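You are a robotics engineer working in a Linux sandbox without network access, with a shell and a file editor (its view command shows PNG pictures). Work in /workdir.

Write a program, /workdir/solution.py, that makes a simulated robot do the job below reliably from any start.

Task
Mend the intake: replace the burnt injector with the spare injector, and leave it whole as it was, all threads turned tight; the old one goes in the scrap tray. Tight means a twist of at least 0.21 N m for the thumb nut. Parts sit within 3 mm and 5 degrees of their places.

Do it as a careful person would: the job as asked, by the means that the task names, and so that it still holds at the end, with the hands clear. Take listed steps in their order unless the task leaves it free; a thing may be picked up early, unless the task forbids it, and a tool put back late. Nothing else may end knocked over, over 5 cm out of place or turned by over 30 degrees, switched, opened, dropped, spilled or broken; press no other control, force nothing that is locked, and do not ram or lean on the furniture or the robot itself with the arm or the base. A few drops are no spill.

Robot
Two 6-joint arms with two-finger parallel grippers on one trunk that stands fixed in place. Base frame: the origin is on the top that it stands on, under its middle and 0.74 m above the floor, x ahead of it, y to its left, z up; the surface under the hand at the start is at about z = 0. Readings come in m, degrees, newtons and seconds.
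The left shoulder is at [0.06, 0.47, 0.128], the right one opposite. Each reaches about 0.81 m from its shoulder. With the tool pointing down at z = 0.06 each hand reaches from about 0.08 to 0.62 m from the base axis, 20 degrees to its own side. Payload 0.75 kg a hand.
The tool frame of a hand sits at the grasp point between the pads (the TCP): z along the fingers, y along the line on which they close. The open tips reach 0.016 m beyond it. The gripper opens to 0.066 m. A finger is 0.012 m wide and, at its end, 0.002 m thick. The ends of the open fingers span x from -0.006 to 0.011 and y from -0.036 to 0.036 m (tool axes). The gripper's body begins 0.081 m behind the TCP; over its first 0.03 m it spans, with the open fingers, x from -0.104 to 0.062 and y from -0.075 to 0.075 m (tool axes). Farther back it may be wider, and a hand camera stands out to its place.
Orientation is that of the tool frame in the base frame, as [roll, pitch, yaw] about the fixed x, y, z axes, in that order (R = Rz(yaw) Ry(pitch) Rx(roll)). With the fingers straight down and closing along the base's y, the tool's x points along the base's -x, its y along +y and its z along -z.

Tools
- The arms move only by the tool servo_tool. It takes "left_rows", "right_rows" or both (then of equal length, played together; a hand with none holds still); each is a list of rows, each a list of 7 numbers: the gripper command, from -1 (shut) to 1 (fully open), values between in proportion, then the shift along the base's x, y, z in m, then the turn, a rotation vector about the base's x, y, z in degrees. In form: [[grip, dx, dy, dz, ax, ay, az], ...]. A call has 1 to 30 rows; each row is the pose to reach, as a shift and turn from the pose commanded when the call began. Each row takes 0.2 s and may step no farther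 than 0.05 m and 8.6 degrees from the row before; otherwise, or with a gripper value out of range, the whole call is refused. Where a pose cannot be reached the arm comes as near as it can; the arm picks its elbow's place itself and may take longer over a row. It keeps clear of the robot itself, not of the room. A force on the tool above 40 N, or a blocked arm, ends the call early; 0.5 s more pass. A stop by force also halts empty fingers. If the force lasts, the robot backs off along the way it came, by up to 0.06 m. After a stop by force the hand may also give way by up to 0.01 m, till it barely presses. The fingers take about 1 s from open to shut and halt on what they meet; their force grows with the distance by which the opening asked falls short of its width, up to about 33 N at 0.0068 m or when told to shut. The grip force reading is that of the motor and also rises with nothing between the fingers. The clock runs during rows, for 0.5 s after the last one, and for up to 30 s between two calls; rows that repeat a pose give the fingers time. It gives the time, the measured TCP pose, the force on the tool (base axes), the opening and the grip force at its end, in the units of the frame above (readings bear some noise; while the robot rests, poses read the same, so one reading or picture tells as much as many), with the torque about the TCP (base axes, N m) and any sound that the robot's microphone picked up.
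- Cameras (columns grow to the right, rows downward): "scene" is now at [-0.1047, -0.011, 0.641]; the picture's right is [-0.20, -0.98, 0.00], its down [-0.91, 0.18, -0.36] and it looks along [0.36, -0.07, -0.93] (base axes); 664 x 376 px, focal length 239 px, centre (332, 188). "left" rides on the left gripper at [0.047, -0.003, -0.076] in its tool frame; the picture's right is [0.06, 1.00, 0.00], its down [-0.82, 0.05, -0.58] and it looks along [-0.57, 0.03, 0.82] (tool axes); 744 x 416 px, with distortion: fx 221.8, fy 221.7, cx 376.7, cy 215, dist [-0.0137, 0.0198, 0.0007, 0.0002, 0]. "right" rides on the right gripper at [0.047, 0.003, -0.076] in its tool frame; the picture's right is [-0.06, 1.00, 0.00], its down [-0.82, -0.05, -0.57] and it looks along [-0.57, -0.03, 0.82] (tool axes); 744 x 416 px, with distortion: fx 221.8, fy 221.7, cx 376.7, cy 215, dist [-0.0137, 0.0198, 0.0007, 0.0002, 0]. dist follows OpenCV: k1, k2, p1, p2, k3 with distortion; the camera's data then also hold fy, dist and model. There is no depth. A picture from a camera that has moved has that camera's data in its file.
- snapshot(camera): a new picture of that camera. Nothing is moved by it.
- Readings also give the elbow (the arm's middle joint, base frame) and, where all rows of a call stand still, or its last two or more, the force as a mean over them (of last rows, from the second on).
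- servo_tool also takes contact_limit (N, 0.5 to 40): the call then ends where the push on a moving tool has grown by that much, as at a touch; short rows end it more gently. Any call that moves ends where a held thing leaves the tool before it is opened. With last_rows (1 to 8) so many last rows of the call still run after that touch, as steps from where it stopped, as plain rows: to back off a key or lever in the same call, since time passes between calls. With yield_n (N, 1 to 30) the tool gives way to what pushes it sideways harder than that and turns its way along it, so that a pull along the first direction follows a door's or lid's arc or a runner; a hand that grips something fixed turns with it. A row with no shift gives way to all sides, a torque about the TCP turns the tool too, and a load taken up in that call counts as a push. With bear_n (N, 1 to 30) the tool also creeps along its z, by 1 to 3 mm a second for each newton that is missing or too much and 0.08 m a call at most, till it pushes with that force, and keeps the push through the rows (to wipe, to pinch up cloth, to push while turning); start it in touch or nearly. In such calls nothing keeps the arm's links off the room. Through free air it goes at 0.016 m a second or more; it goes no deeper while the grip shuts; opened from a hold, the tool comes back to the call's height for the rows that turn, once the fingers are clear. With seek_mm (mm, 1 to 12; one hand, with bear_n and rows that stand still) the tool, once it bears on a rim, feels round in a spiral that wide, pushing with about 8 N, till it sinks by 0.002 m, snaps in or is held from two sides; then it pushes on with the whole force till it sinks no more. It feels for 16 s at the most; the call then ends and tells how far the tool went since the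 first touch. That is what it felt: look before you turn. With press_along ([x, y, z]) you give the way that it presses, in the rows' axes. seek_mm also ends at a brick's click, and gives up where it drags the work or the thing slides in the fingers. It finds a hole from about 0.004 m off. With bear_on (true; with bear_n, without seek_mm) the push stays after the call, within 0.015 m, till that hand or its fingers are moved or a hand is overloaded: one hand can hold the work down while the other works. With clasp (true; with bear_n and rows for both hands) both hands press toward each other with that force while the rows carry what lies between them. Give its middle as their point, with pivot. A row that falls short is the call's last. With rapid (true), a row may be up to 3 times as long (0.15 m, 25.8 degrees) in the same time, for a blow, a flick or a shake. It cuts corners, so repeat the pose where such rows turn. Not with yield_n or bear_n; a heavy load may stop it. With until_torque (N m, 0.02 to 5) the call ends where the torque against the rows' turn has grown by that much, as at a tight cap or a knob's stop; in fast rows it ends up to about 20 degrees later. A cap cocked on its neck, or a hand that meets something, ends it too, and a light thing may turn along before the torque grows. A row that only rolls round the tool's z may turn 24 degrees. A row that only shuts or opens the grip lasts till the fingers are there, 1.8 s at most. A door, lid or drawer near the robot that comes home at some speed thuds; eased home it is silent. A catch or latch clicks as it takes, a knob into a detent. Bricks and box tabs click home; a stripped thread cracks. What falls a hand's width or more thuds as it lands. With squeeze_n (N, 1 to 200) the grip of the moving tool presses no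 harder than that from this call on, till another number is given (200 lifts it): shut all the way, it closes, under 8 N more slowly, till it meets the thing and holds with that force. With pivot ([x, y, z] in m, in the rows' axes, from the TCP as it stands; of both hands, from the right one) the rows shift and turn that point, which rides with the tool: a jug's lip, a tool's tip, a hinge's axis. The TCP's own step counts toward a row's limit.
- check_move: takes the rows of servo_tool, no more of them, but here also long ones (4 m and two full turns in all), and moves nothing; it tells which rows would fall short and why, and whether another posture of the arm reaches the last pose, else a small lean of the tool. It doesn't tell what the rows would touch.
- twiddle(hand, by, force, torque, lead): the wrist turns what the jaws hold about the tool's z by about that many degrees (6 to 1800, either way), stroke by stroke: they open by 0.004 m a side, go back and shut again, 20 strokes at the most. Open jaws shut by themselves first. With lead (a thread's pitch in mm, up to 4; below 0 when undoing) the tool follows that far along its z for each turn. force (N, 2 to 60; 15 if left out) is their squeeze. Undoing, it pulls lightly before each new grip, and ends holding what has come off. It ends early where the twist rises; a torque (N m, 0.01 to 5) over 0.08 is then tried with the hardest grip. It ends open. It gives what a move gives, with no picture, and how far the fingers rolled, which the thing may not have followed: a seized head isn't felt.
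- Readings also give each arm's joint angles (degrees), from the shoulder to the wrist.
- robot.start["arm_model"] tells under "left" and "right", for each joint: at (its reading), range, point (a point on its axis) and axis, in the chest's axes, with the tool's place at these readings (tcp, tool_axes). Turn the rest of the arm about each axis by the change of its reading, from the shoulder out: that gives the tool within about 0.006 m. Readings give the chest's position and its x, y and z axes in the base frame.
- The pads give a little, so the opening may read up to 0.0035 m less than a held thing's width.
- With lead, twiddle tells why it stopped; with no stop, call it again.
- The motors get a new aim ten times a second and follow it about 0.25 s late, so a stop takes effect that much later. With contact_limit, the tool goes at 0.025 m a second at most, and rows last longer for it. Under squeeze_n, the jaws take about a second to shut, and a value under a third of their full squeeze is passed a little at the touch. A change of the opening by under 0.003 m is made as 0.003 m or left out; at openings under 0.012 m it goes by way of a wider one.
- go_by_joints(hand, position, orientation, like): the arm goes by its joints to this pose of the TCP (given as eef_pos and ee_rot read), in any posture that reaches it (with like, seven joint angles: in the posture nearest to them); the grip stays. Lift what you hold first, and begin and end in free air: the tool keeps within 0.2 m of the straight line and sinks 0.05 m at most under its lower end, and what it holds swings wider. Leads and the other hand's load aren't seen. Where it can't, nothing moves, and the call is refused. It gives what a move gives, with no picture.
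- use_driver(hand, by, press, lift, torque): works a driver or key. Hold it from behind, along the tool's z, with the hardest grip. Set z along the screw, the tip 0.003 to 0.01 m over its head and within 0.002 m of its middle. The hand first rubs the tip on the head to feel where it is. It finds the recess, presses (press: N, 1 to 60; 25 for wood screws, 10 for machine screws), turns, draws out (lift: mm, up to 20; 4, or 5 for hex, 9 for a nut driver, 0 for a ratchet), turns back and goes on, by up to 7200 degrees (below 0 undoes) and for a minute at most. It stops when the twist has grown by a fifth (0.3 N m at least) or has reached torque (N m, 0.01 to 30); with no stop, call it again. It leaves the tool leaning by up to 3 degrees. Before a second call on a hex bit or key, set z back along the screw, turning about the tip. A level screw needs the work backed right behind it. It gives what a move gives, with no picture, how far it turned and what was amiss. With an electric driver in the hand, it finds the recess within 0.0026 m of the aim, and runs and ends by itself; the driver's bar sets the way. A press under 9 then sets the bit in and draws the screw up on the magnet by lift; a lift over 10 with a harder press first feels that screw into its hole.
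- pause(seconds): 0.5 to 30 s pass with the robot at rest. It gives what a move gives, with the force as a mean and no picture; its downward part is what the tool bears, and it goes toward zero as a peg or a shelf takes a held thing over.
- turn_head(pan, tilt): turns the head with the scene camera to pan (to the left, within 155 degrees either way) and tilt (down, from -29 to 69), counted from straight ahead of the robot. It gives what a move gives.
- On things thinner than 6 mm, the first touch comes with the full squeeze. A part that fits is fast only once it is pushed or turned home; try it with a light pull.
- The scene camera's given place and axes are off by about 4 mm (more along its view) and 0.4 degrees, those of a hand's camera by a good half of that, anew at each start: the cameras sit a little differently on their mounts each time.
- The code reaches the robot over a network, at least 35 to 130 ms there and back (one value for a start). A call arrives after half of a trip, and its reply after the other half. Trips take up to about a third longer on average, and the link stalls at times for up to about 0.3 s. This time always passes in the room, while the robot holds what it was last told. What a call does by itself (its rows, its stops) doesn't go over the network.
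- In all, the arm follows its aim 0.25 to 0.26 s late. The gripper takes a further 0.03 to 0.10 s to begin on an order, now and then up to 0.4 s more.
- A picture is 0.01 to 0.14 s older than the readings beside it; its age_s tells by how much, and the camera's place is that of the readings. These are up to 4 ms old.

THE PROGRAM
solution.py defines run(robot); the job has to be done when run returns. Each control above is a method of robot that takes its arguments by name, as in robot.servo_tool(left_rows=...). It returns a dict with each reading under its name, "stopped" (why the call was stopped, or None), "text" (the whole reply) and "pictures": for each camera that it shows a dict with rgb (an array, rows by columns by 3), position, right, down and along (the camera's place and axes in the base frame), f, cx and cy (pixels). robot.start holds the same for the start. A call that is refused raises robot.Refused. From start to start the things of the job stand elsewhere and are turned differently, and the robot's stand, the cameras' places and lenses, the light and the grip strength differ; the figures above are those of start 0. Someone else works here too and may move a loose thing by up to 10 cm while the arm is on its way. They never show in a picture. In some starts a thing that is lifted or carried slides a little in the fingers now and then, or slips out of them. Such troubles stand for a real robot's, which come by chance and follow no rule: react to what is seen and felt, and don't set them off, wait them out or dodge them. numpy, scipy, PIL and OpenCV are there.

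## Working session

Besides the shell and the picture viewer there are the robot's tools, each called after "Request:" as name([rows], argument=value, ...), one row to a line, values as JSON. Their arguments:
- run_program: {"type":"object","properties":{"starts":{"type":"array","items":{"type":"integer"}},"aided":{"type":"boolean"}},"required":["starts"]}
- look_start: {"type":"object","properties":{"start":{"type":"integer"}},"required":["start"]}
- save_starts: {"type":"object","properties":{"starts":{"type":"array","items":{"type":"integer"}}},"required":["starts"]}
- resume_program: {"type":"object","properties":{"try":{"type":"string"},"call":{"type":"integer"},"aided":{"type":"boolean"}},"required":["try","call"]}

Start 0 reads:
time_s: 0.0
left_eef_pos: [0.2899, 0.2038, 0.3072]
left_ee_rot: [179.1, -0.8, 179.9]
left_wrist_force: [0.4, -0.6, 0.3]
left_torque: [-0.04, -0.04, 0.01]
left_opening: 0.066
left_finger_force: 0.1
left_joint angles: [49.2, 1.4, 0.0, 73.0, 0.0, 106.8, 49.0]
left_elbow: [0.1039, 0.4191, 0.4259]
right_eef_pos: [0.3004, -0.4702, 0.3244]
right_ee_rot: [-179.9, -0.9, 179.8]
right_wrist_force: [-0.2, -0.4, 0.7]
right_torque: [-0.05, 0.07, -0.01]
right_opening: 0.066
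right_finger_force: 0.0
right_joint angles: [0.0, -19.0, 0.0, 91.0, -0.1, 109.0, 0.2]
right_elbow: [0.018, -0.47, 0.4309]
chest position: [0.0001, 0.0, 0.1282]
chest axes: [[1.0, 0.0, 0.0], [0.0, 1.0, 0.0], [0.0, 0.0, 1.0]]
head pan, tilt: [-11.3, 68.8]
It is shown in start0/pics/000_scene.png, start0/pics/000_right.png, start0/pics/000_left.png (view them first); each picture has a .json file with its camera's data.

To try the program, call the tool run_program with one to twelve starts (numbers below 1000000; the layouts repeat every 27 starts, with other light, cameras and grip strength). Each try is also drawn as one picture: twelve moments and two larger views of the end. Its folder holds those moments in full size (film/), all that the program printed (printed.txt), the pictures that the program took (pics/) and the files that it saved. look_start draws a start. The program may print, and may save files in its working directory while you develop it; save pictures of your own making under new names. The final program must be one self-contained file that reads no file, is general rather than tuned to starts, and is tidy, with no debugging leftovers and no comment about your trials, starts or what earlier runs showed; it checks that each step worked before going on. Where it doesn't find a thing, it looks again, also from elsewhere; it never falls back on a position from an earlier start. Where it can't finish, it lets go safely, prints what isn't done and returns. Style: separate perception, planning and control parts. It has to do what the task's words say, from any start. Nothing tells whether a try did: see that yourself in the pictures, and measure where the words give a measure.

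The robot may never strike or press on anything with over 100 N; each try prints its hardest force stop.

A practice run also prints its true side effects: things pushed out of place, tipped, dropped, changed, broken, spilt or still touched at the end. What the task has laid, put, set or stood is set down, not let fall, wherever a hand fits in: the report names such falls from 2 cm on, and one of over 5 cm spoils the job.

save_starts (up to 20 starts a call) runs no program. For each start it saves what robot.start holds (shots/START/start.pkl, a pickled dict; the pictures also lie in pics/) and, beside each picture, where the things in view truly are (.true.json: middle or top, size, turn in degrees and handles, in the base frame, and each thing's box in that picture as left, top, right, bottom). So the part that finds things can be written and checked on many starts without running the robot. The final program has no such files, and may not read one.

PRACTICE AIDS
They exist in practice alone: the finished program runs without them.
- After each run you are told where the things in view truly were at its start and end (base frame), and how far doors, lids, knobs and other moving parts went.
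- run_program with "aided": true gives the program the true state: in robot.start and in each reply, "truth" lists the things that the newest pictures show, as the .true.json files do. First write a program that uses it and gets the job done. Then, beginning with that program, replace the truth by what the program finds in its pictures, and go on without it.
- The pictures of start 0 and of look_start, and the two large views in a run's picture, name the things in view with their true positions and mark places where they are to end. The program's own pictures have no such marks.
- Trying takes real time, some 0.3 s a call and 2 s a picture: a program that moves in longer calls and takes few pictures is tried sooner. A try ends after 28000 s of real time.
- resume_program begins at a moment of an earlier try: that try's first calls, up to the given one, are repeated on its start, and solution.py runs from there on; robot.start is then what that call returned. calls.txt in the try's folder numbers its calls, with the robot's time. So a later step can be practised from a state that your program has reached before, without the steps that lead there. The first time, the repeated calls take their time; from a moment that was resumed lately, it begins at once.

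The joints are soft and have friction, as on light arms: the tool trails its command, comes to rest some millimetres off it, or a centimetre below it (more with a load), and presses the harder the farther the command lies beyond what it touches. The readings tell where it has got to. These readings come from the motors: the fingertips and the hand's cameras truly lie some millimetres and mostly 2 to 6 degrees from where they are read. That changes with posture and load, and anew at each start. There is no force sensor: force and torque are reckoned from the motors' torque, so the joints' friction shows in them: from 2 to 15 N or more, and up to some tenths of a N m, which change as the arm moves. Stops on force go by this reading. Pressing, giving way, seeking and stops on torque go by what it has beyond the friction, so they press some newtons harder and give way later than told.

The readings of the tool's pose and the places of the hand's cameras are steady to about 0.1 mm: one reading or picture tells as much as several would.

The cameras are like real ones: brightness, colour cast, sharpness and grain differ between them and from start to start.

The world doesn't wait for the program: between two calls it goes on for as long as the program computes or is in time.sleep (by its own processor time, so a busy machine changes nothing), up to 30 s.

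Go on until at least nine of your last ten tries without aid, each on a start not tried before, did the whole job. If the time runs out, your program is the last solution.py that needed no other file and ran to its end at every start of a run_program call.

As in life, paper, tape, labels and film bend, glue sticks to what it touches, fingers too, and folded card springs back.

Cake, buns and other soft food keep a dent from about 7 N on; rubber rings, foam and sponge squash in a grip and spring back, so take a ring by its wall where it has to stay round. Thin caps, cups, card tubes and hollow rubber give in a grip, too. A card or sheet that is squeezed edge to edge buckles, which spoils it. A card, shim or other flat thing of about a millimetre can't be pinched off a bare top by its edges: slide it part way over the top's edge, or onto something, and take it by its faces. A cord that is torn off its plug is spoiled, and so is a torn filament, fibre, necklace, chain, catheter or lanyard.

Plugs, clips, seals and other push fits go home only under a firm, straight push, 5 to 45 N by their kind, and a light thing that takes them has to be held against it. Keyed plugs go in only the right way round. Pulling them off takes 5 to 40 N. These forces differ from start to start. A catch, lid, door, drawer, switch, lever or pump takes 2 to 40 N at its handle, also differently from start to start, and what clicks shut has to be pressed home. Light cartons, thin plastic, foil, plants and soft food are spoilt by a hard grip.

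```bash
cd /workdir; ls -laR . | head -50; cat start0/pics/*.json; nproc; free -g; python3 -V; pip list 2>/dev/null
```

```text
.:
total 16
drwxr-xr-x  4 agent agent 4096 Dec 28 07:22 .
drwxr-xr-x 22 root  root  4096 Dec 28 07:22 ..
drwxr-xr-x  2 agent agent 4096 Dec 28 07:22 pics
drwxr-xr-x  3 agent agent 4096 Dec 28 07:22 start0

./pics:
total 8
drwxr-xr-x 2 agent agent 4096 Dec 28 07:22 .
drwxr-xr-x 4 agent agent 4096 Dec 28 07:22 ..

./start0:
total 12
drwxr-xr-x 3 agent agent 4096 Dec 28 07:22 .
drwxr-xr-x 4 agent agent 4096 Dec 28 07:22 ..
drwxr-xr-x 2 agent agent 4096 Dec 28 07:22 pics

./start0/pics:
total 1280
drwxr-xr-x 2 agent agent   4096 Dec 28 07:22 .
drwxr-xr-x 3 agent agent   4096 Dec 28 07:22 ..
-rw-r--r-- 1 agent agent    276 Jan  1  1970 000_left.json
-rw-r--r-- 1 agent agent 398418 Jan  1  1970 000_left.png
-rw-r--r-- 1 agent agent    275 Jan  1  1970 000_right.json
-rw-r--r-- 1 agent agent 460363 Jan  1  1970 000_right.png
-rw-r--r-- 1 agent agent    197 Jan  1  1970 000_scene.json
-rw-r--r-- 1 agent agent 425372 Jan  1  1970 000_scene.png
{"position": [0.2426, 0.2008, 0.3837], "right": [-0.0573, 0.9982, 0.0174], "down": [0.8237, 0.0375, 0.5658], "along": [0.5641, 0.0467, -0.8243], "f": 221.8, "cx": 376.7, "cy": 215.0, "fy": 221.7, "dist": [-0.0137, 0.0198, 0.0007, 0.0002, 0], "model": "radial", "age_s": 0.035}{"position": [0.254, -0.4675, 0.4006], "right": [0.0634, 0.998, -0.002], "down": [0.825, -0.0512, 0.5628], "along": [0.5615, -0.0374, -0.8266], "f": 221.8, "cx": 376.7, "cy": 215.0, "fy": 221.7, "dist": [-0.0137, 0.0198, 0.0007, 0.0002, 0], "model": "radial", "age_s": 0.036}{"position": [-0.1047, -0.011, 0.641], "right": [-0.1952, -0.9808, 0.0], "down": [-0.9141, 0.182, -0.3624], "along": [0.3554, -0.0707, -0.932], "f": 238.8, "cx": 332.0, "cy":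 188.0, "age_s": 0.032}2
               total        used        free      shared  buff/cache   available
Mem:               3           0           3           0           0           3
Swap:              0           0           0
Python 3.13.15
```

View /workdir/start0/pics/000_scene.png

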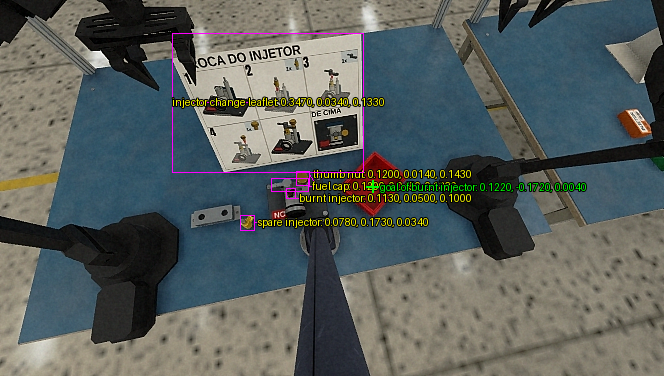

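View /workdir/start0/pics/000_right.png

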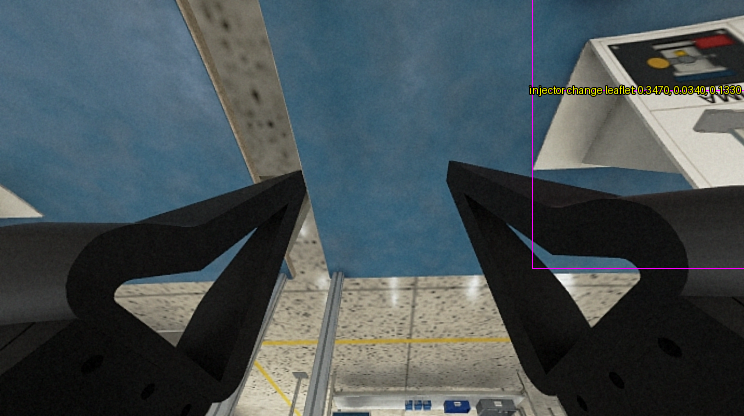

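View /workdir/start0/pics/000_left.png

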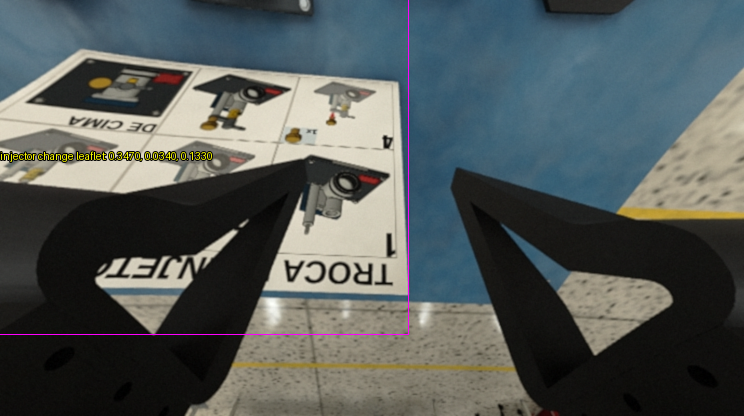

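Request:
save_starts(starts=[0,1,2,3,4,5,6,7,8,9,10,11,12,13,14,15,16,17,18,19])

```text
shots/0: start.pkl, pics/000_scene.true.json, pics/000_right.true.json, pics/000_left.true.json
shots/1: start.pkl, pics/000_scene.true.json, pics/000_right.true.json, pics/000_left.true.json
shots/2: start.pkl, pics/000_scene.true.json, pics/000_right.true.json, pics/000_left.true.json
shots/3: start.pkl, pics/000_scene.true.json, pics/000_right.true.json, pics/000_left.true.json
shots/4: start.pkl, pics/000_scene.true.json, pics/000_right.true.json, pics/000_left.true.json
shots/5: start.pkl, pics/000_scene.true.json, pics/000_right.true.json, pics/000_left.true.json
shots/6: start.pkl, pics/000_scene.true.json, pics/000_right.true.json, pics/000_left.true.json
shots/7: start.pkl, pics/000_scene.true.json, pics/000_right.true.json, pics/000_left.true.json
shots/8: start.pkl, pics/000_scene.true.json, pics/000_right.true.json, pics/000_left.true.json
shots/9: start.pkl, pics/000_scene.true.json, pics/000_right.true.json, pics/000_left.true.json
shots/10: start.pkl, pics/000_scene.true.json, pics/000_right.true.json, pics/000_left.true.json
shots/11: start.pkl, pics/000_scene.true.json, pics/000_right.true.json, pics/000_left.true.json
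shots/12: start.pkl, pics/000_scene.true.json, pics/000_right.true.json, pics/000_left.true.json
shots/13: start.pkl, pics/000_scene.true.json, pics/000_right.true.json, pics/000_left.true.json
shots/14: start.pkl, pics/000_scene.true.json, pics/000_right.true.json, pics/000_left.true.json
shots/15: start.pkl, pics/000_scene.true.json, pics/000_right.true.json, pics/000_left.true.json
shots/16: start.pkl, pics/000_scene.true.json, pics/000_right.true.json, pics/000_left.true.json
shots/17: start.pkl, pics/000_scene.true.json, pics/000_right.true.json, pics/000_left.true.json
shots/18: start.pkl, pics/000_scene.true.json, pics/000_right.true.json, pics/000_left.true.json
shots/19: start.pkl, pics/000_scene.true.json, pics/000_right.true.json, pics/000_left.true.json
```

Request:
save_starts(starts=[20,21,22,23,24,25,26])

```text
shots/20: start.pkl, pics/000_scene.true.json, pics/000_right.true.json, pics/000_left.true.json
shots/21: start.pkl, pics/000_scene.true.json, pics/000_right.true.json, pics/000_left.true.json
shots/22: start.pkl, pics/000_scene.true.json, pics/000_right.true.json, pics/000_left.true.json
shots/23: start.pkl, pics/000_scene.true.json, pics/000_right.true.json, pics/000_left.true.json
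shots/24: start.pkl, pics/000_scene.true.json, pics/000_right.true.json, pics/000_left.true.json
shots/25: start.pkl, pics/000_scene.true.json, pics/000_right.true.json, pics/000_left.true.json
shots/26: start.pkl, pics/000_scene.true.json, pics/000_right.true.json, pics/000_left.true.json
```

```bash
cd /workdir; ls -R shots/0; cat shots/0/pics/000_scene.true.json; echo; python3 -c "
import pickle,numpy as np
s=pickle.load(open('shots/0/start.pkl','rb'))
for k,v in s.items():
    if k=='pictures':
        for c,p in v.items(): print(c,{a:(b if a!='rgb' else b.shape) for a,b in p.items()})
    else: print(k,v)
import scipy,cv2,PIL
print(np.__version__,scipy.__version__,cv2.__version__,PIL.__version__)
"; python3 -c "import matplotlib; print(matplotlib.__version__)"; python3 -c "import torch"; python3 -c "import sklearn"; which gcc g++ cc
```

```text
shots/0:
pics
start.pkl

shots/0/pics:
000_left.json
000_left.png
000_left.true.json
000_right.json
000_right.png
000_right.true.json
000_scene.json
000_scene.png
000_scene.true.json
{"time_s": 0.0, "things": [{"name": "spare injector", "centre": [0.078, 0.173, 0.034], "size": [0.02, 0.034, 0.068], "yaw": 44.0, "tilt": 0, "foot_top_z": [0.0, 0.068], "box": [240, 215, 254, 230]}, {"name": "fuel cap", "centre": [0.12, 0.045, 0.133], "size": [0.082, 0.022, 0.024], "yaw": -90.0, "tilt": 0, "foot_top_z": [0.121, 0.145], "box": [271, 178, 308, 191]}, {"name": "thumb nut", "centre": [0.12, 0.014, 0.143], "size": [0.028, 0.028, 0.031], "yaw": -90.0, "tilt": 0, "foot_top_z": [0.128, 0.159], "box": [296, 171, 309, 185]}, {"name": "burnt injector", "centre": [0.113, 0.05, 0.1], "size": [0.02, 0.034, 0.068], "yaw": -90.0, "tilt": 0, "foot_top_z": [0.066, 0.134], "box": [286, 188, 295, 198]}, {"name": "intake scrap", "top": [0.122, -0.172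, 0.004], "size": [0.126, 0.096], "yaw": -54.0}, {"name": "injector change leaflet", "centre": [0.347, 0.034, 0.133], "size": [0.42, 0.193, 0.265], "yaw": -90.0, "tilt": 0, "foot_top_z": [0.0, 0.265], "box": [172, 33, 363, 172]}]}
stopped None
text time_s: 0.0
left_eef_pos: [0.2899, 0.2038, 0.3072]
left_ee_rot: [179.1, -0.8, 179.9]
left_wrist_force: [0.4, -0.6, 0.3]
left_torque: [-0.04, -0.04, 0.01]
left_opening: 0.066
left_finger_force: 0.1
left_joint angles: [49.2, 1.4, 0.0, 73.0, 0.0, 106.8, 49.0]
left_elbow: [0.1039, 0.4191, 0.4259]
right_eef_pos: [0.3004, -0.4702, 0.3244]
right_ee_rot: [-179.9, -0.9, 179.8]
right_wrist_force: [-0.2, -0.4, 0.7]
right_torque: [-0.05, 0.07, -0.01]
right_opening: 0.066
right_finger_force: 0.0
right_joint angles: [0.0, -19.0, 0.0, 91.0, -0.1, 109.0, 0.2]
right_elbow: [0.018, -0.47, 0.4309]
chest position: [0.0001, 0.0, 0.1282]
chest axes: [[1.0, 0.0, 0.0], [0.0, 1.0, 0.0], [0.0, 0.0, 1.0]]
head pan, tilt: [-11.3, 68.8]
time_s 0.0
left_eef_pos [0.2899, 0.2038, 0.3072]
left_ee_rot [179.1, -0.8, 179.9]
left_wrist_force [0.4, -0.6, 0.3]
left_torque [-0.04, -0.04, 0.01]
left_opening 0.066
left_finger_force 0.1
left_joint angles [49.2, 1.4, 0.0, 73.0, 0.0, 106.8, 49.0]
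left_elbow [0.1039, 0.4191, 0.4259]
right_eef_pos [0.3004, -0.4702, 0.3244]
right_ee_rot [-179.9, -0.9, 179.8]
right_wrist_force [-0.2, -0.4, 0.7]
right_torque [-0.05, 0.07, -0.01]
right_opening 0.066
right_finger_force 0.0
right_joint angles [0.0, -19.0, 0.0, 91.0, -0.1, 109.0, 0.2]
right_elbow [0.018, -0.47, 0.4309]
chest position [0.0001, 0.0, 0.1282]
chest axes [[1.0, 0.0, 0.0], [0.0, 1.0, 0.0], [0.0, 0.0, 1.0]]
head pan, tilt [-11.3, 68.8]
scene {'position': array([-0.1047, -0.011 ,  0.641 ]), 'right': array([-0.1952, -0.9808,  0.    ]), 'down': array([-0.9141,  0.182 , -0.3624]), 'along': array([ 0.3554, -0.0707, -0.932 ]), 'f': 238.8, 'cx': 332.0, 'cy': 188.0, 'age_s': 0.032, 'rgb': (376, 664, 3)}
right {'position': array([ 0.254 , -0.4675,  0.4006]), 'right': array([ 0.0634,  0.998 , -0.002 ]), 'down': array([ 0.825 , -0.0512,  0.5628]), 'along': array([ 0.5615, -0.0374, -0.8266]), 'f': 221.8, 'cx': 376.7, 'cy': 215.0, 'fy': 221.7, 'dist': array([-0.0137,  0.0198,  0.0007,  0.0002,  0.    ]), 'model': 'radial', 'age_s': 0.036, 'rgb': (416, 744, 3)}
left {'position': array([0.2426, 0.2008, 0.3837]), 'right': array([-0.0573,  0.9982,  0.0174]), 'down': array([0.8237, 0.0375, 0.5658]), 'along': array([ 0.5641,  0.0467, -0.8243]), 'f': 221.8, 'cx': 376.7, 'cy': 215.0, 'fy': 221.7, 'dist': array([-0.0137,  0.0198,  0.0007,  0.0002,  0.    ]), 'model': 'radial', 'age_s': 0.035, 'rgb': (416, 744, 3)}
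arm_model {'left': {'at': [49.17, 1.42, 0.01, 73.03, 0.04, 106.78, 48.98], 'range': [[-175.0, 175.0], [-104.0, 70.0], [0.0, 0.0], [2.0, 178.0], [-175.0, 175.0], [-105.0, 126.0], [-175.0, 175.0]], 'point': [[0.06, 0.47, -0.048], [0.06, 0.47, 0.0], [0.06, 0.47, 0.0], [0.1038, 0.4193, 0.2985], [0.2298, 0.2735, 0.3521], [0.2927, 0.2006, 0.3789], [0.2912, 0.2023, 0.2742]], 'axis': [[0.0, 0.0, -1.0], [0.7567, 0.6538, 0.0], [0.0, 0.0, 0.0], [0.7567, 0.6538, 0.0], [-0.6299, 0.729, -0.2681], [0.7568, 0.6537, -0.0007], [0.0145, -0.0157, 0.9998]], 'slides': [False, False, False, False, False, False, False], 'tcp': [0.2899, 0.2038, 0.1792], 'tool_axes': [[-0.9999, 0.0026, 0.0138], [0.0028, 0.9999, 0.0157], [-0.0137, 0.0157, -0.9998]]}, 'right': {'at': [0.04, -19.05, 0.0, 91.04, -0.1, 108.99, 0.18], 'range': [[-175.0, 175.0], [-104.0, 70.0], [0.0, 0.0], [2.0, 178.0], [-175.0, 175.0], [-105.0, 126.0], [-175.0, 175.0]], 'point': [[0.06, -0.47, -0.048], [0.06, -0.47, 0.0], [0.06, -0.47, 0.0], [0.0184, -0.47, 0.303], [0.2086, -0.4699, 0.3649], [0.3037, -0.4698, 0.3958], [0.3019, -0.47, 0.291]], 'axis': [[0.0, 0.0, 1.0], [-0.0007, 1.0, 0.0], [0.0, 0.0, 0.0], [-0.0007, 1.0, 0.0], [0.951, 0.0006, 0.3091], [-0.0001, 1.0, -0.0017], [-0.0172, -0.0017, -0.9999]], 'slides': [False, False, False, False, False, False, False], 'tcp': [0.3003, -0.4702, 0.1961], 'tool_axes': [[-0.9999, 0.0039, 0.0164], [0.0038, 1.0, -0.0018], [-0.0164, -0.0017, -0.9999]]}}
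2.3.5 1.16.1 4.12.0 12.3.0Traceback (most recent call last):
  File "<string>", line 1, in <module>
    import matplotlib; print(matplotlib.__version__)
    ^^^^^^^^^^^^^^^^^
ModuleNotFoundError: No module named 'matplotlib'
Traceback (most recent call last):
  File "<string>", line 1, in <module>
    import torch
ModuleNotFoundError: No module named 'torch'
Traceback (most recent call last):
  File "<string>", line 1, in <module>
    import sklearn
ModuleNotFoundError: No module named 'sklearn'
which: no gcc in (/usr/local/sbin:/usr/local/bin:/usr/sbin:/usr/bin:/sbin:/bin)
which: no g++ in (/usr/local/sbin:/usr/local/bin:/usr/sbin:/usr/bin:/sbin:/bin)
which: no cc in (/usr/local/sbin:/usr/local/bin:/usr/sbin:/usr/bin:/sbin:/bin)
```

```bash
cd /workdir; python3 -c "
import json
for i in range(27):
    t=json.load(open(f'shots/{i}/pics/000_scene.true.json'))
    print(i,json.dumps(t)[:1500])
" | head -c 9000
```

```text
0 {"time_s": 0.0, "things": [{"name": "spare injector", "centre": [0.078, 0.173, 0.034], "size": [0.02, 0.034, 0.068], "yaw": 44.0, "tilt": 0, "foot_top_z": [0.0, 0.068], "box": [240, 215, 254, 230]}, {"name": "fuel cap", "centre": [0.12, 0.045, 0.133], "size": [0.082, 0.022, 0.024], "yaw": -90.0, "tilt": 0, "foot_top_z": [0.121, 0.145], "box": [271, 178, 308, 191]}, {"name": "thumb nut", "centre": [0.12, 0.014, 0.143], "size": [0.028, 0.028, 0.031], "yaw": -90.0, "tilt": 0, "foot_top_z": [0.128, 0.159], "box": [296, 171, 309, 185]}, {"name": "burnt injector", "centre": [0.113, 0.05, 0.1], "size": [0.02, 0.034, 0.068], "yaw": -90.0, "tilt": 0, "foot_top_z": [0.066, 0.134], "box": [286, 188, 295, 198]}, {"name": "intake scrap", "top": [0.122, -0.172, 0.004], "size": [0.126, 0.096], "yaw": -54.0}, {"name": "injector change leaflet", "centre": [0.347, 0.034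, 0.133], "size": [0.42, 0.193, 0.265], "yaw": -90.0, "tilt": 0, "foot_top_z": [0.0, 0.265], "box": [172, 33, 363, 172]}]}
1 {"time_s": 0.0, "things": [{"name": "spare injector", "centre": [0.192, 0.141, 0.034], "size": [0.02, 0.034, 0.068], "yaw": 30.0, "tilt": 0, "foot_top_z": [0.0, 0.068], "box": [243, 191, 258, 208]}, {"name": "fuel cap", "centre": [0.12, 0.045, 0.133], "size": [0.082, 0.022, 0.024], "yaw": -90.0, "tilt": 0, "foot_top_z": [0.121, 0.145], "box": [267, 198, 309, 213]}, {"name": "thumb nut", "centre": [0.12, 0.014, 0.143], "size": [0.028, 0.028, 0.031], "yaw": -90.0, "tilt": 0, "foot_top_z": [0.128, 0.159], "box": [295, 191, 311, 207]}, {"name": "burnt injector", "centre": [0.113, 0.05, 0.1], "size": [0.02, 0.034, 0.068], "yaw": -90.0, "tilt": 0, "foot_top_z": [0.066, 0.134], "box": [284, 210, 294, 221]}, {"name": "intake scrap", "top": [0.219, -0.203, 0.004], "size": [0.126, 0.096], "yaw": -96.0}, {"name": "injector change leaflet", "centre": [0.383, 0.138, 0.133], "size": [0.42, 0.193, 0.265], "yaw": -75.0, "tilt": 0, "foot_top_z": [0.0, 0.265], "box": [102, 19, 337, 196]}, {"name": "scrap tray", "centre": [0.219, -0.203, 0.023], "size": [0.15, 0.12, 0.045], "yaw": -96.0, "tilt": 0, "foot_top_z": [0.0, 0.045], "box": [358, 146, 424, 197]}]}
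2 {"time_s": 0.0, "things": [{"name": "spare injector", "centre": [0.061, 0.229, 0.034], "size": [0.02, 0.034, 0.068], "yaw": -28.0, "tilt": 0, "foot_top_z": [0.0, 0.068], "box": [228, 201, 244, 216]}, {"name": "fuel cap", "centre": [0.12, -0.055, 0.133], "size": [0.082, 0.022, 0.024], "yaw": -90.0, "tilt": 0, "foot_top_z": [0.121, 0.145], "box": [350, 173, 390, 189]}, {"name": "thumb nut", "centre": [0.12, -0.086, 0.143], "size": [0.028, 0.028, 0.031], "yaw": -90.0, "tilt": 0, "foot_top_z": [0.128, 0.159], "box": [381, 170, 397, 186]}, {"name": "burnt injector", "centre": [0.113, -0.05, 0.1], "size": [0.02, 0.034, 0.068], "yaw": -90.0, "tilt": 0, "foot_top_z": [0.066, 0.134], "box": [361, 184, 371, 196]}, {"name": "intake scrap", "top": [0.024, -0.244, 0.004], "size": [0.126, 0.096], "yaw": -51.0}, {"name": "injector change leaflet", "centre": [0.385, -0.115, 0.133], "size": [0.42, 0.193, 0.265], "yaw": -96.0, "tilt": 0, "foot_top_z": [0.0, 0.265], "box": [308, 0, 531, 157]}, {"name": "scrap tray", "centre": [0.024, -0.244, 0.023], "size": [0.15, 0.12, 0.045], "yaw": -51.0, "tilt": 0, "foot_top_z": [0.0, 0.045], "box": [406, 206, 497, 291]}]}
3 {"time_s": 0.0, "things": [{"name": "spare injector", "centre": [0.534, -0.063, 0.034], "size": [0.02, 0.034, 0.068], "yaw": 57.0, "tilt": 0, "foot_top_z": [0.0, 0.068], "box": [418, 137, 430, 154]}, {"name": "fuel cap", "centre": [0.38, 0.055, 0.133], "size": [0.082, 0.022, 0.024], "yaw": 90.0, "tilt": 0, "foot_top_z": [0.121, 0.145], "box": [367, 143, 398, 155]}, {"name": "thumb nut", "centre": [0.38, 0.086, 0.143], "size": [0.028, 0.028, 0.031], "yaw": 90.0, "tilt": 0, "foot_top_z": [0.128, 0.159], "box": [367, 135, 378, 148]}, {"name": "burnt injector", "centre": [0.387, 0.05, 0.1], "size": [0.02, 0.034, 0.068], "yaw": 90.0,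 "tilt": 0, "foot_top_z": [0.066, 0.134], "box": [378, 153, 387, 162]}, {"name": "intake scrap", "top": [0.392, 0.319, 0.004], "size": [0.126, 0.096], "yaw": 98.0}, {"name": "scrap tray", "centre": [0.392, 0.319, 0.023], "size": [0.15, 0.12, 0.045], "yaw": 98.0, "tilt": 0, "foot_top_z": [0.0, 0.045], "box": [271, 126, 326, 167]}, {"name": "injector change leaflet", "centre": [0.177, -0.042, 0.133], "size": [0.42, 0.193, 0.265], "yaw": 90.0, "tilt": 0, "foot_top_z": [0.0, 0.265], "box": [299, 183, 551, 312]}]}
4 {"time_s": 0.0, "things": [{"name": "spare injector", "centre": [0.188, 0.178, 0.034], "size": [0.02, 0.034, 0.068], "yaw": -153.0, "tilt": 0, "foot_top_z": [0.0, 0.068], "box": [222, 226, 241, 244]}, {"name": "fuel cap", "centre": [0.12, 0.045, 0.133], "size": [0.082, 0.022, 0.024], "yaw": -90.0, "tilt": 0, "foot_top_z": [0.121, 0.145], "box": [265, 235, 313, 251]}, {"name": "thumb nut", "centre": [0.12, 0.014, 0.143], "size": [0.028, 0.028, 0.031], "yaw": -90.0, "tilt": 0, "foot_top_z": [0.128, 0.159], "box": [297, 228, 314, 246]}, {"name": "burnt injector", "centre": [0.113, 0.05, 0.1], "size": [0.02, 0.034, 0.068], "yaw": -90.0, "tilt": 0, "foot_top_z": [0.066, 0.134], "box": [283, 248, 294, 261]}, {"name": "intake scrap", "top": [0.179, -0.149, 0.004], "size": [0.126, 0.096], "yaw": -74.0}, {"name": "injector change leaflet", "centre": [0.43, 0.01, 0.133], "size": [0.42, 0.193, 0.265], "yaw": -106.0, "tilt": 0, "foot_top_z": [0.0, 0.265], "box": [200, 37, 403, 192]}]}
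5 {"time_s": 0.0, "things": [{"name": "spare injector", "centre": [0.346, -0.319, 0.034], "size": [0.02, 0.034, 0.068], "yaw": 99.0, "tilt": 0, "foot_top_z": [0.0, 0.068], "box": [391, 207, 402, 226]}, {"name": "fuel cap", "centre": [0.38, -0.145, 0.133], "size": [0.082, 0.022, 0.024], "yaw": 90.0, "tilt": 0, "foot_top_z": [0.121, 0.145], "box": [315, 188, 347, 203]}, {"name": "thumb nut", "centre": [0.38, -0.114, 0.143], "size": [0.028, 0.028, 0.031], "yaw": 90.0, "tilt": 0, "foot_top_z": [0.128, 0.159], "box": [312, 186, 324, 201]}, {"name": "burnt injector", "centre": [0.387, -0.15, 0.1], "size": [0.02, 0.034, 0.068], "yaw": 90.0, "tilt": 0, "foot_top_z": [0.066, 0.134], "box": [329, 199, 337, 209]}, {"name": "intake scrap", "top": [0.404, 0.162, 0.004], "size": [0.126, 0.096], "yaw": 101.0}, {"name": "injector change leaflet", "centre": [0.194, -0.148, 0.133], "size": [0.42, 0.193, 0.265], "yaw": 87.0, "tilt": 0, "foot_top_z": [0.0, 0.265], "box": [235, 223, 490, 354]}]}
6 {"time_s": 0.0, "things": [{"name": "spare injector", "centre": [0.125, 0.224, 0.037], "size": [0.02, 0.034, 0.068], "yaw": 12.0, "tilt": 0, "foot_top_z": [0.003, 0.071], "box": [268, 163, 283, 180]}, {"name": "fuel cap", "centre": [0.12, -0.055, 0.133], "size": [0.082, 0.022, 0.024], "yaw": -90.0, "tilt": 0, "foot_top_z": [0.121, 0.145], "box": [378, 181, 415, 200]}, {"name": "thumb nut", "centre": [0.12, -0.086, 0.143], "size": [0.028, 0.028, 0.031], "yaw": -90.0, "tilt": 0, "foot_top_z": [0.128, 0.159], "box": [408, 182, 424, 198]}, {"name": "burnt injector", "centre": [0.113, -0.05, 0.1], "size": [0.02, 0.034, 0.068], "yaw": -90.0, "tilt": 0, "foot_top_z": [0.066, 0.134], "box": [386, 191, 397, 204]}, {"name": "intake scrap", "top": [0.045, -0.216, 0.004], "size": [0.126, 0.096], "yaw": -108.0},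 {"name": "injector change leaflet", "centre": [0.369, -0.101, 0.133], "size": [0.42, 0.193, 0.265], "yaw": -76.0, "tilt": 0, "foot_top_z": [0.0, 0.265], "box": [344, 25, 572, 164]}, {"name": "scrap tray", "centre": [0.045, -0.216, 0.023], "size": [0.15, 0.12, 0.045], "yaw": -108.0, "tilt": 0, "foot_top_z": [0.0, 0.045], "box": [410, 215, 498, 301]}]}
7 {"time_s": 0.0, "things": [{"name": "spare injector", "centre": [0.136, 0.142, 0.034], "size": [0.02, 0.034, 0.068], "yaw": -102.0, "tilt": 0, "foot_top_z": [0.0, 0.068], "box": [200, 243, 218, 258]}, {"name": "fuel cap", "centre": [0.12, 0.045, 0.133], "size": [0.082, 0.022, 0.024], "yaw": -90.0, "tilt": 0, "foot_top_z": [0.121, 0.145], "box": [215, 212, 255, 234]}, {"name": "thumb nut", "centre": [0.12, 0.014, 0.143], "size": [0.028, 0.028, 0.031], "yaw": -90.0, "tilt": 0, "foot_top_z": [0.128, 0.159], "box": [238, 203, 254, 218]}, {"name": "burnt injector", "centre": [0.113, 0.05, 0.1], "size": [0.02, 0.034, 0.068], "yaw": -90.0, "tilt": 0, "foot_top_z": [0.066, 0.134], "box": [235, 224, 245, 236]}, {"name": "intake scrap", "top": [0.103, -0.255, 0.004], "size": [0.126, 0.096], "yaw": -58.0}, {"name": "injector change leaflet", "centre": [0.342, -0.073, 0.133], "size": [0.42, 0.193, 0.265], "yaw": -97.0, "tilt": 0, "foot_top_z": [0.0, 0.265], "box": [102, 31, 332, 210]}, {"name": "scrap tray", "centre": [0.103, -0.255, 0.023], "size": [0.15, 0.12, 0.045], "yaw": -58.0, "tilt": 0, "foot_top_z": [0.0, 0.045], "box": [321, 142, 384, 208]}]}
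8 {"time_s": 0.0, "things": [{"name": "spare injector", "centre": [0.072, 0.079, 0.034], "size": [0.02, 0.034, 0.068], "yaw": 47.0, "tilt": 0, "foot_top_z": [0.0, 0.068], "box": [256, 244, 271, 264]}, {"name": "fuel cap", "centre":Traceback (most recent call last):
  File "<string>", line 5, in <module>
    print(i,json.dumps(t)[:1500])
    ~~~~~^^^^^^^^^^^^^^^^^^^^^^^^
BrokenPipeError: [Errno 32] Broken pipe
```

```bash
cd /workdir; python3 -c "
import json,pickle
for i in range(27):
    t={}
    for c in ['scene','left','right']:
        for x in json.load(open(f'shots/{i}/pics/000_{c}.true.json'))['things']: t[x['name']]=x
    s=pickle.load(open(f'shots/{i}/start.pkl','rb'))
    def f(n):
        if n not in t: return '-'
        x=t[n]; p=x.get('centre',x.get('top')); return '%.3f %.3f %.3f y%4d'%(*p,x['yaw'])
    print(i,'|N',f('thumb nut'),'|S',f('spare injector'),'|T',f('intake scrap'),'|L',f('injector change leaflet'), [k for k in t if k not in ('thumb nut','spare injector','intake scrap','injector change leaflet','scrap tray','fuel cap','burnt injector')])
for i in range(27):
    s=pickle.load(open(f'shots/{i}/start.pkl','rb'))
    print(i,s['left_eef_pos'],s['right_eef_pos'],s['head pan, tilt'],s['pictures']['scene']['position'],s['pictures']['scene']['f'],s['pictures']['left']['f'],s['pictures']['right']['f'],s['chest position'])
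"
python3 -c "
from PIL import Image
for k in range(3):
    im=Image.new('RGB',(664*3,376*3))
    for j in range(9):
        im.paste(Image.open(f'/workdir/shots/{k*9+j}/pics/000_scene.png'),(664*(j%3),376*(j//3)))
    im.save(f'/tmp/m{k}.png')
"
```

```text
0 |N 0.120 0.014 0.143 y -90 |S 0.078 0.173 0.034 y  44 |T 0.122 -0.172 0.004 y -54 |L 0.347 0.034 0.133 y -90 []
1 |N 0.120 0.014 0.143 y -90 |S 0.192 0.141 0.034 y  30 |T 0.219 -0.203 0.004 y -96 |L 0.383 0.138 0.133 y -75 []
2 |N 0.120 -0.086 0.143 y -90 |S 0.061 0.229 0.034 y -28 |T 0.024 -0.244 0.004 y -51 |L 0.385 -0.115 0.133 y -96 []
3 |N 0.380 0.086 0.143 y  90 |S 0.534 -0.063 0.034 y  57 |T 0.392 0.319 0.004 y  98 |L 0.177 -0.042 0.133 y  90 []
4 |N 0.120 0.014 0.143 y -90 |S 0.188 0.178 0.034 y-153 |T 0.179 -0.149 0.004 y -74 |L 0.430 0.010 0.133 y-106 []
5 |N 0.380 -0.114 0.143 y  90 |S 0.346 -0.319 0.034 y  99 |T 0.404 0.162 0.004 y 101 |L 0.194 -0.148 0.133 y  87 []
6 |N 0.120 -0.086 0.143 y -90 |S 0.125 0.224 0.037 y  12 |T 0.045 -0.216 0.004 y-108 |L 0.369 -0.101 0.133 y -76 []
7 |N 0.120 0.014 0.143 y -90 |S 0.136 0.142 0.034 y-102 |T 0.103 -0.255 0.004 y -58 |L 0.342 -0.073 0.133 y -97 []
8 |N 0.120 -0.036 0.143 y -90 |S 0.072 0.079 0.034 y  47 |T 0.063 -0.166 0.004 y -79 |L 0.324 0.051 0.133 y -77 []
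9 |N 0.120 0.014 0.143 y -90 |S 0.148 0.172 0.034 y 131 |T 0.169 -0.175 0.004 y -87 |L 0.403 0.099 0.133 y -96 []
10 |N 0.030 0.136 0.143 y  90 |S 0.188 0.040 0.034 y -87 |T 0.118 0.255 0.004 y  87 |L - []
11 |N 0.120 0.014 0.143 y -90 |S 0.241 0.185 0.034 y -39 |T 0.062 -0.206 0.004 y-103 |L 0.294 -0.067 0.133 y -88 []
12 |N 0.120 0.014 0.143 y -90 |S 0.162 0.151 0.034 y  35 |T 0.220 -0.219 0.004 y -88 |L 0.329 0.157 0.133 y -98 []
13 |N 0.030 0.136 0.143 y  90 |S 0.093 0.036 0.034 y -63 |T 0.111 0.254 0.004 y  74 |L - []
14 |N 0.120 -0.086 0.143 y -90 |S 0.194 0.153 0.034 y 132 |T 0.077 -0.259 0.004 y -99 |L 0.283 -0.149 0.133 y -90 []
15 |N 0.120 0.014 0.143 y -90 |S 0.156 0.313 0.034 y -17 |T 0.118 -0.260 0.004 y-116 |L 0.416 0.034 0.133 y -87 []
16 |N 0.120 -0.086 0.143 y -90 |S 0.214 -0.027 0.034 y 116 |T 0.020 -0.238 0.004 y -62 |L - []
17 |N 0.120 0.014 0.143 y -90 |S 0.201 0.042 0.034 y-152 |T 0.114 -0.141 0.004 y -80 |L 0.385 -0.055 0.133 y -97 []
18 |N 0.120 0.014 0.143 y -90 |S 0.009 0.131 0.034 y -41 |T 0.052 -0.163 0.004 y -91 |L 0.357 0.072 0.133 y -75 []
19 |N 0.120 0.014 0.143 y -90 |S 0.147 0.202 0.034 y -52 |T 0.038 -0.206 0.004 y-121 |L 0.389 0.095 0.133 y -77 []
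20 |N 0.120 0.014 0.143 y -90 |S 0.127 0.135 0.034 y  69 |T 0.109 -0.209 0.004 y -56 |L 0.360 -0.014 0.133 y -89 []
21 |N 0.120 0.014 0.143 y -90 |S 0.183 0.142 0.034 y 173 |T 0.036 -0.186 0.004 y-115 |L 0.380 -0.079 0.133 y -75 []
22 |N 0.120 -0.086 0.143 y -90 |S 0.017 0.144 0.034 y 168 |T 0.059 -0.241 0.004 y -63 |L 0.356 0.026 0.133 y-104 []
23 |N 0.120 0.064 0.143 y -90 |S 0.168 0.196 0.009 y  47 |T 0.044 -0.171 0.004 y -55 |L - []
24 |N 0.120 -0.086 0.143 y -90 |S 0.104 0.109 0.037 y-109 |T 0.023 -0.224 0.004 y -75 |L - []
25 |N 0.120 0.014 0.143 y -90 |S -0.001 0.251 0.034 y 164 |T 0.173 -0.251 0.004 y -59 |L 0.296 0.114 0.133 y -87 []
26 |N 0.120 0.014 0.143 y -90 |S 0.081 0.156 0.034 y-138 |T 0.217 -0.246 0.004 y -81 |L 0.389 0.109 0.133 y -88 []
0 [0.2899, 0.2038, 0.3072] [0.3004, -0.4702, 0.3244] [-11.3, 68.8] [-0.1047 -0.011   0.641 ] 238.8 221.8 221.8 [0.0001, 0.0, 0.1282]
1 [0.2585, 0.1299, 0.307] [0.2742, -0.09, 0.3062] [-8.7, 64.3] [-0.0987 -0.0094  0.6456] 277.6 221.8 221.8 [0.0001, 0.0001, 0.1279]
2 [0.3967, 0.4713, 0.301] [0.3073, -0.2838, 0.3084] [5.5, 68.8] [-0.1039  0.0054  0.641 ] 278.6 221.8 221.8 [-0.0, 0.0001, 0.128]
3 [0.2833, 0.2128, 0.3073] [0.3004, -0.4701, 0.3241] [20.5, 57.3] [-0.0941  0.0246  0.6538] 252.9 221.8 221.8 [0.0003, -0.0001, 0.1279]
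4 [0.2915, 0.201, 0.3076] [0.3007, -0.4706, 0.3242] [-6.8, 58.7] [-0.0918 -0.0082  0.652 ] 308.7 221.8 221.8 [0.0, 0.0, 0.1281]
5 [0.3006, 0.4687, 0.3382] [0.28, -0.2164, 0.345] [-15.8, 46.8] [-0.0824 -0.022   0.6677] 290.8 221.8 221.8 [0.0, 0.0, 0.128]
6 [0.3005, 0.4712, 0.3343] [0.2905, -0.302, 0.3402] [16.2, 68.8] [-0.1059  0.0157  0.641 ] 269.6 221.8 221.8 [-0.0, 0.0001, 0.1279]
7 [0.2701, 0.1041, 0.3065] [0.2777, -0.0761, 0.3062] [-35.0, 66.6] [-0.1116 -0.0339  0.6432] 255.7 221.8 221.8 [-0.0, 0.0001, 0.1279]
8 [0.3967, 0.4718, 0.3012] [0.2684, -0.2318, 0.3083] [-14.8, 64.3] [-0.1    -0.0158  0.6457] 312.0 221.8 221.8 [-0.0001, -0.0001, 0.128]
9 [0.3037, 0.1816, 0.3369] [0.281, -0.0639, 0.3062] [-12.8, 68.8] [-0.105  -0.0125  0.641 ] 298.1 221.8 221.8 [0.0001, -0.0, 0.1281]
10 [0.282, 0.3513, 0.3088] [0.3003, -0.4695, 0.3244] [35.6, 67.5] [-0.1127  0.0338  0.6423] 246.5 221.8 221.8 [0.0, -0.0002, 0.128]
11 [0.2556, 0.1362, 0.307] [0.2785, -0.0745, 0.3059] [-8.8, 69.5] [-0.1052 -0.0085  0.6403] 279.9 221.8 221.8 [-0.0001, -0.0002, 0.1279]
12 [0.2975, 0.1922, 0.3076] [0.2802, -0.0673, 0.3062] [-22.5, 68.8] [-0.108  -0.0216  0.641 ] 305.9 221.8 221.8 [0.0, -0.0001, 0.1279]
13 [0.248, 0.3386, 0.3497] [0.3, -0.47, 0.3241] [29.1, 61.4] [-0.1027  0.032   0.6489] 231.1 221.8 221.8 [-0.0, -0.0001, 0.1279]
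14 [0.3964, 0.4701, 0.3012] [0.3293, -0.3841, 0.3083] [-29.2, 67.2] [-0.109  -0.0285  0.6426] 247.0 221.8 221.8 [-0.0001, 0.0001, 0.128]
15 [0.3166, 0.2745, 0.3078] [0.2894, -0.045, 0.3064] [-0.2, 68.8] [-1.038e-01 -1.000e-04  6.410e-01] 245.9 221.8 221.8 [-0.0001, -0.0, 0.1279]
16 [0.3968, 0.4684, 0.3031] [0.3284, -0.4294, 0.3085] [-15.1, 61.4] [-0.0967 -0.0171  0.6488] 246.3 221.8 221.8 [0.0001, 0.0001, 0.128]
17 [0.2588, 0.1299, 0.3074] [0.2799, -0.0687, 0.3062] [-3.4, 57.6] [-0.0901 -0.0041  0.6534] 226.7 221.8 221.8 [0.0, -0.0001, 0.128]
18 [0.291, 0.2026, 0.3072] [0.3004, -0.4695, 0.3244] [13.0, 65.9] [-0.1015  0.0135  0.6439] 296.6 221.8 221.8 [-0.0001, -0.0001, 0.128]
19 [0.2942, 0.1979, 0.332] [0.2812, -0.0636, 0.3058] [-19.2, 68.8] [-0.1068 -0.0185  0.641 ] 279.9 221.8 221.8 [-0.0, -0.0, 0.128]
20 [0.2556, 0.1362, 0.3073] [0.2779, -0.076, 0.3063] [-0.6, 68.7] [-1.036e-01 -6.000e-04  6.411e-01] 285.0 221.8 221.8 [-0.0002, 0.0, 0.128]
21 [0.2857, 0.209, 0.3075] [0.2723, -0.0965, 0.3066] [-28.7, 68.8] [-0.1106 -0.027   0.641 ] 286.3 221.8 221.8 [0.0, 0.0, 0.1282]
22 [0.3007, 0.4688, 0.3411] [0.2818, -0.3095, 0.3467] [-15.8, 63.7] [-0.0995 -0.017   0.6463] 267.2 221.8 221.8 [-0.0001, 0.0, 0.1281]
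23 [0.2339, 0.3473, 0.377] [0.3002, -0.4702, 0.3241] [6.3, 68.2] [-0.1033  0.0062  0.6415] 241.6 221.8 221.8 [-0.0002, 0.0001, 0.1281]
24 [0.3963, 0.4713, 0.3021] [0.2617, -0.3964, 0.3092] [-32.1, 68.8] [-0.1122 -0.0299  0.641 ] 291.3 221.8 221.8 [0.0001, -0.0, 0.128]
25 [0.2932, 0.199, 0.3074] [0.2802, -0.0682, 0.3063] [6.5, 68.5] [-0.1037  0.0064  0.6413] 257.6 221.8 221.8 [0.0, 0.0001, 0.1282]
26 [0.3061, 0.1775, 0.3076] [0.2762, -0.082, 0.3062] [-1.4, 67.6] [-0.1022 -0.0015  0.6422] 240.3 221.8 221.8 [0.0002, 0.0001, 0.128]
```

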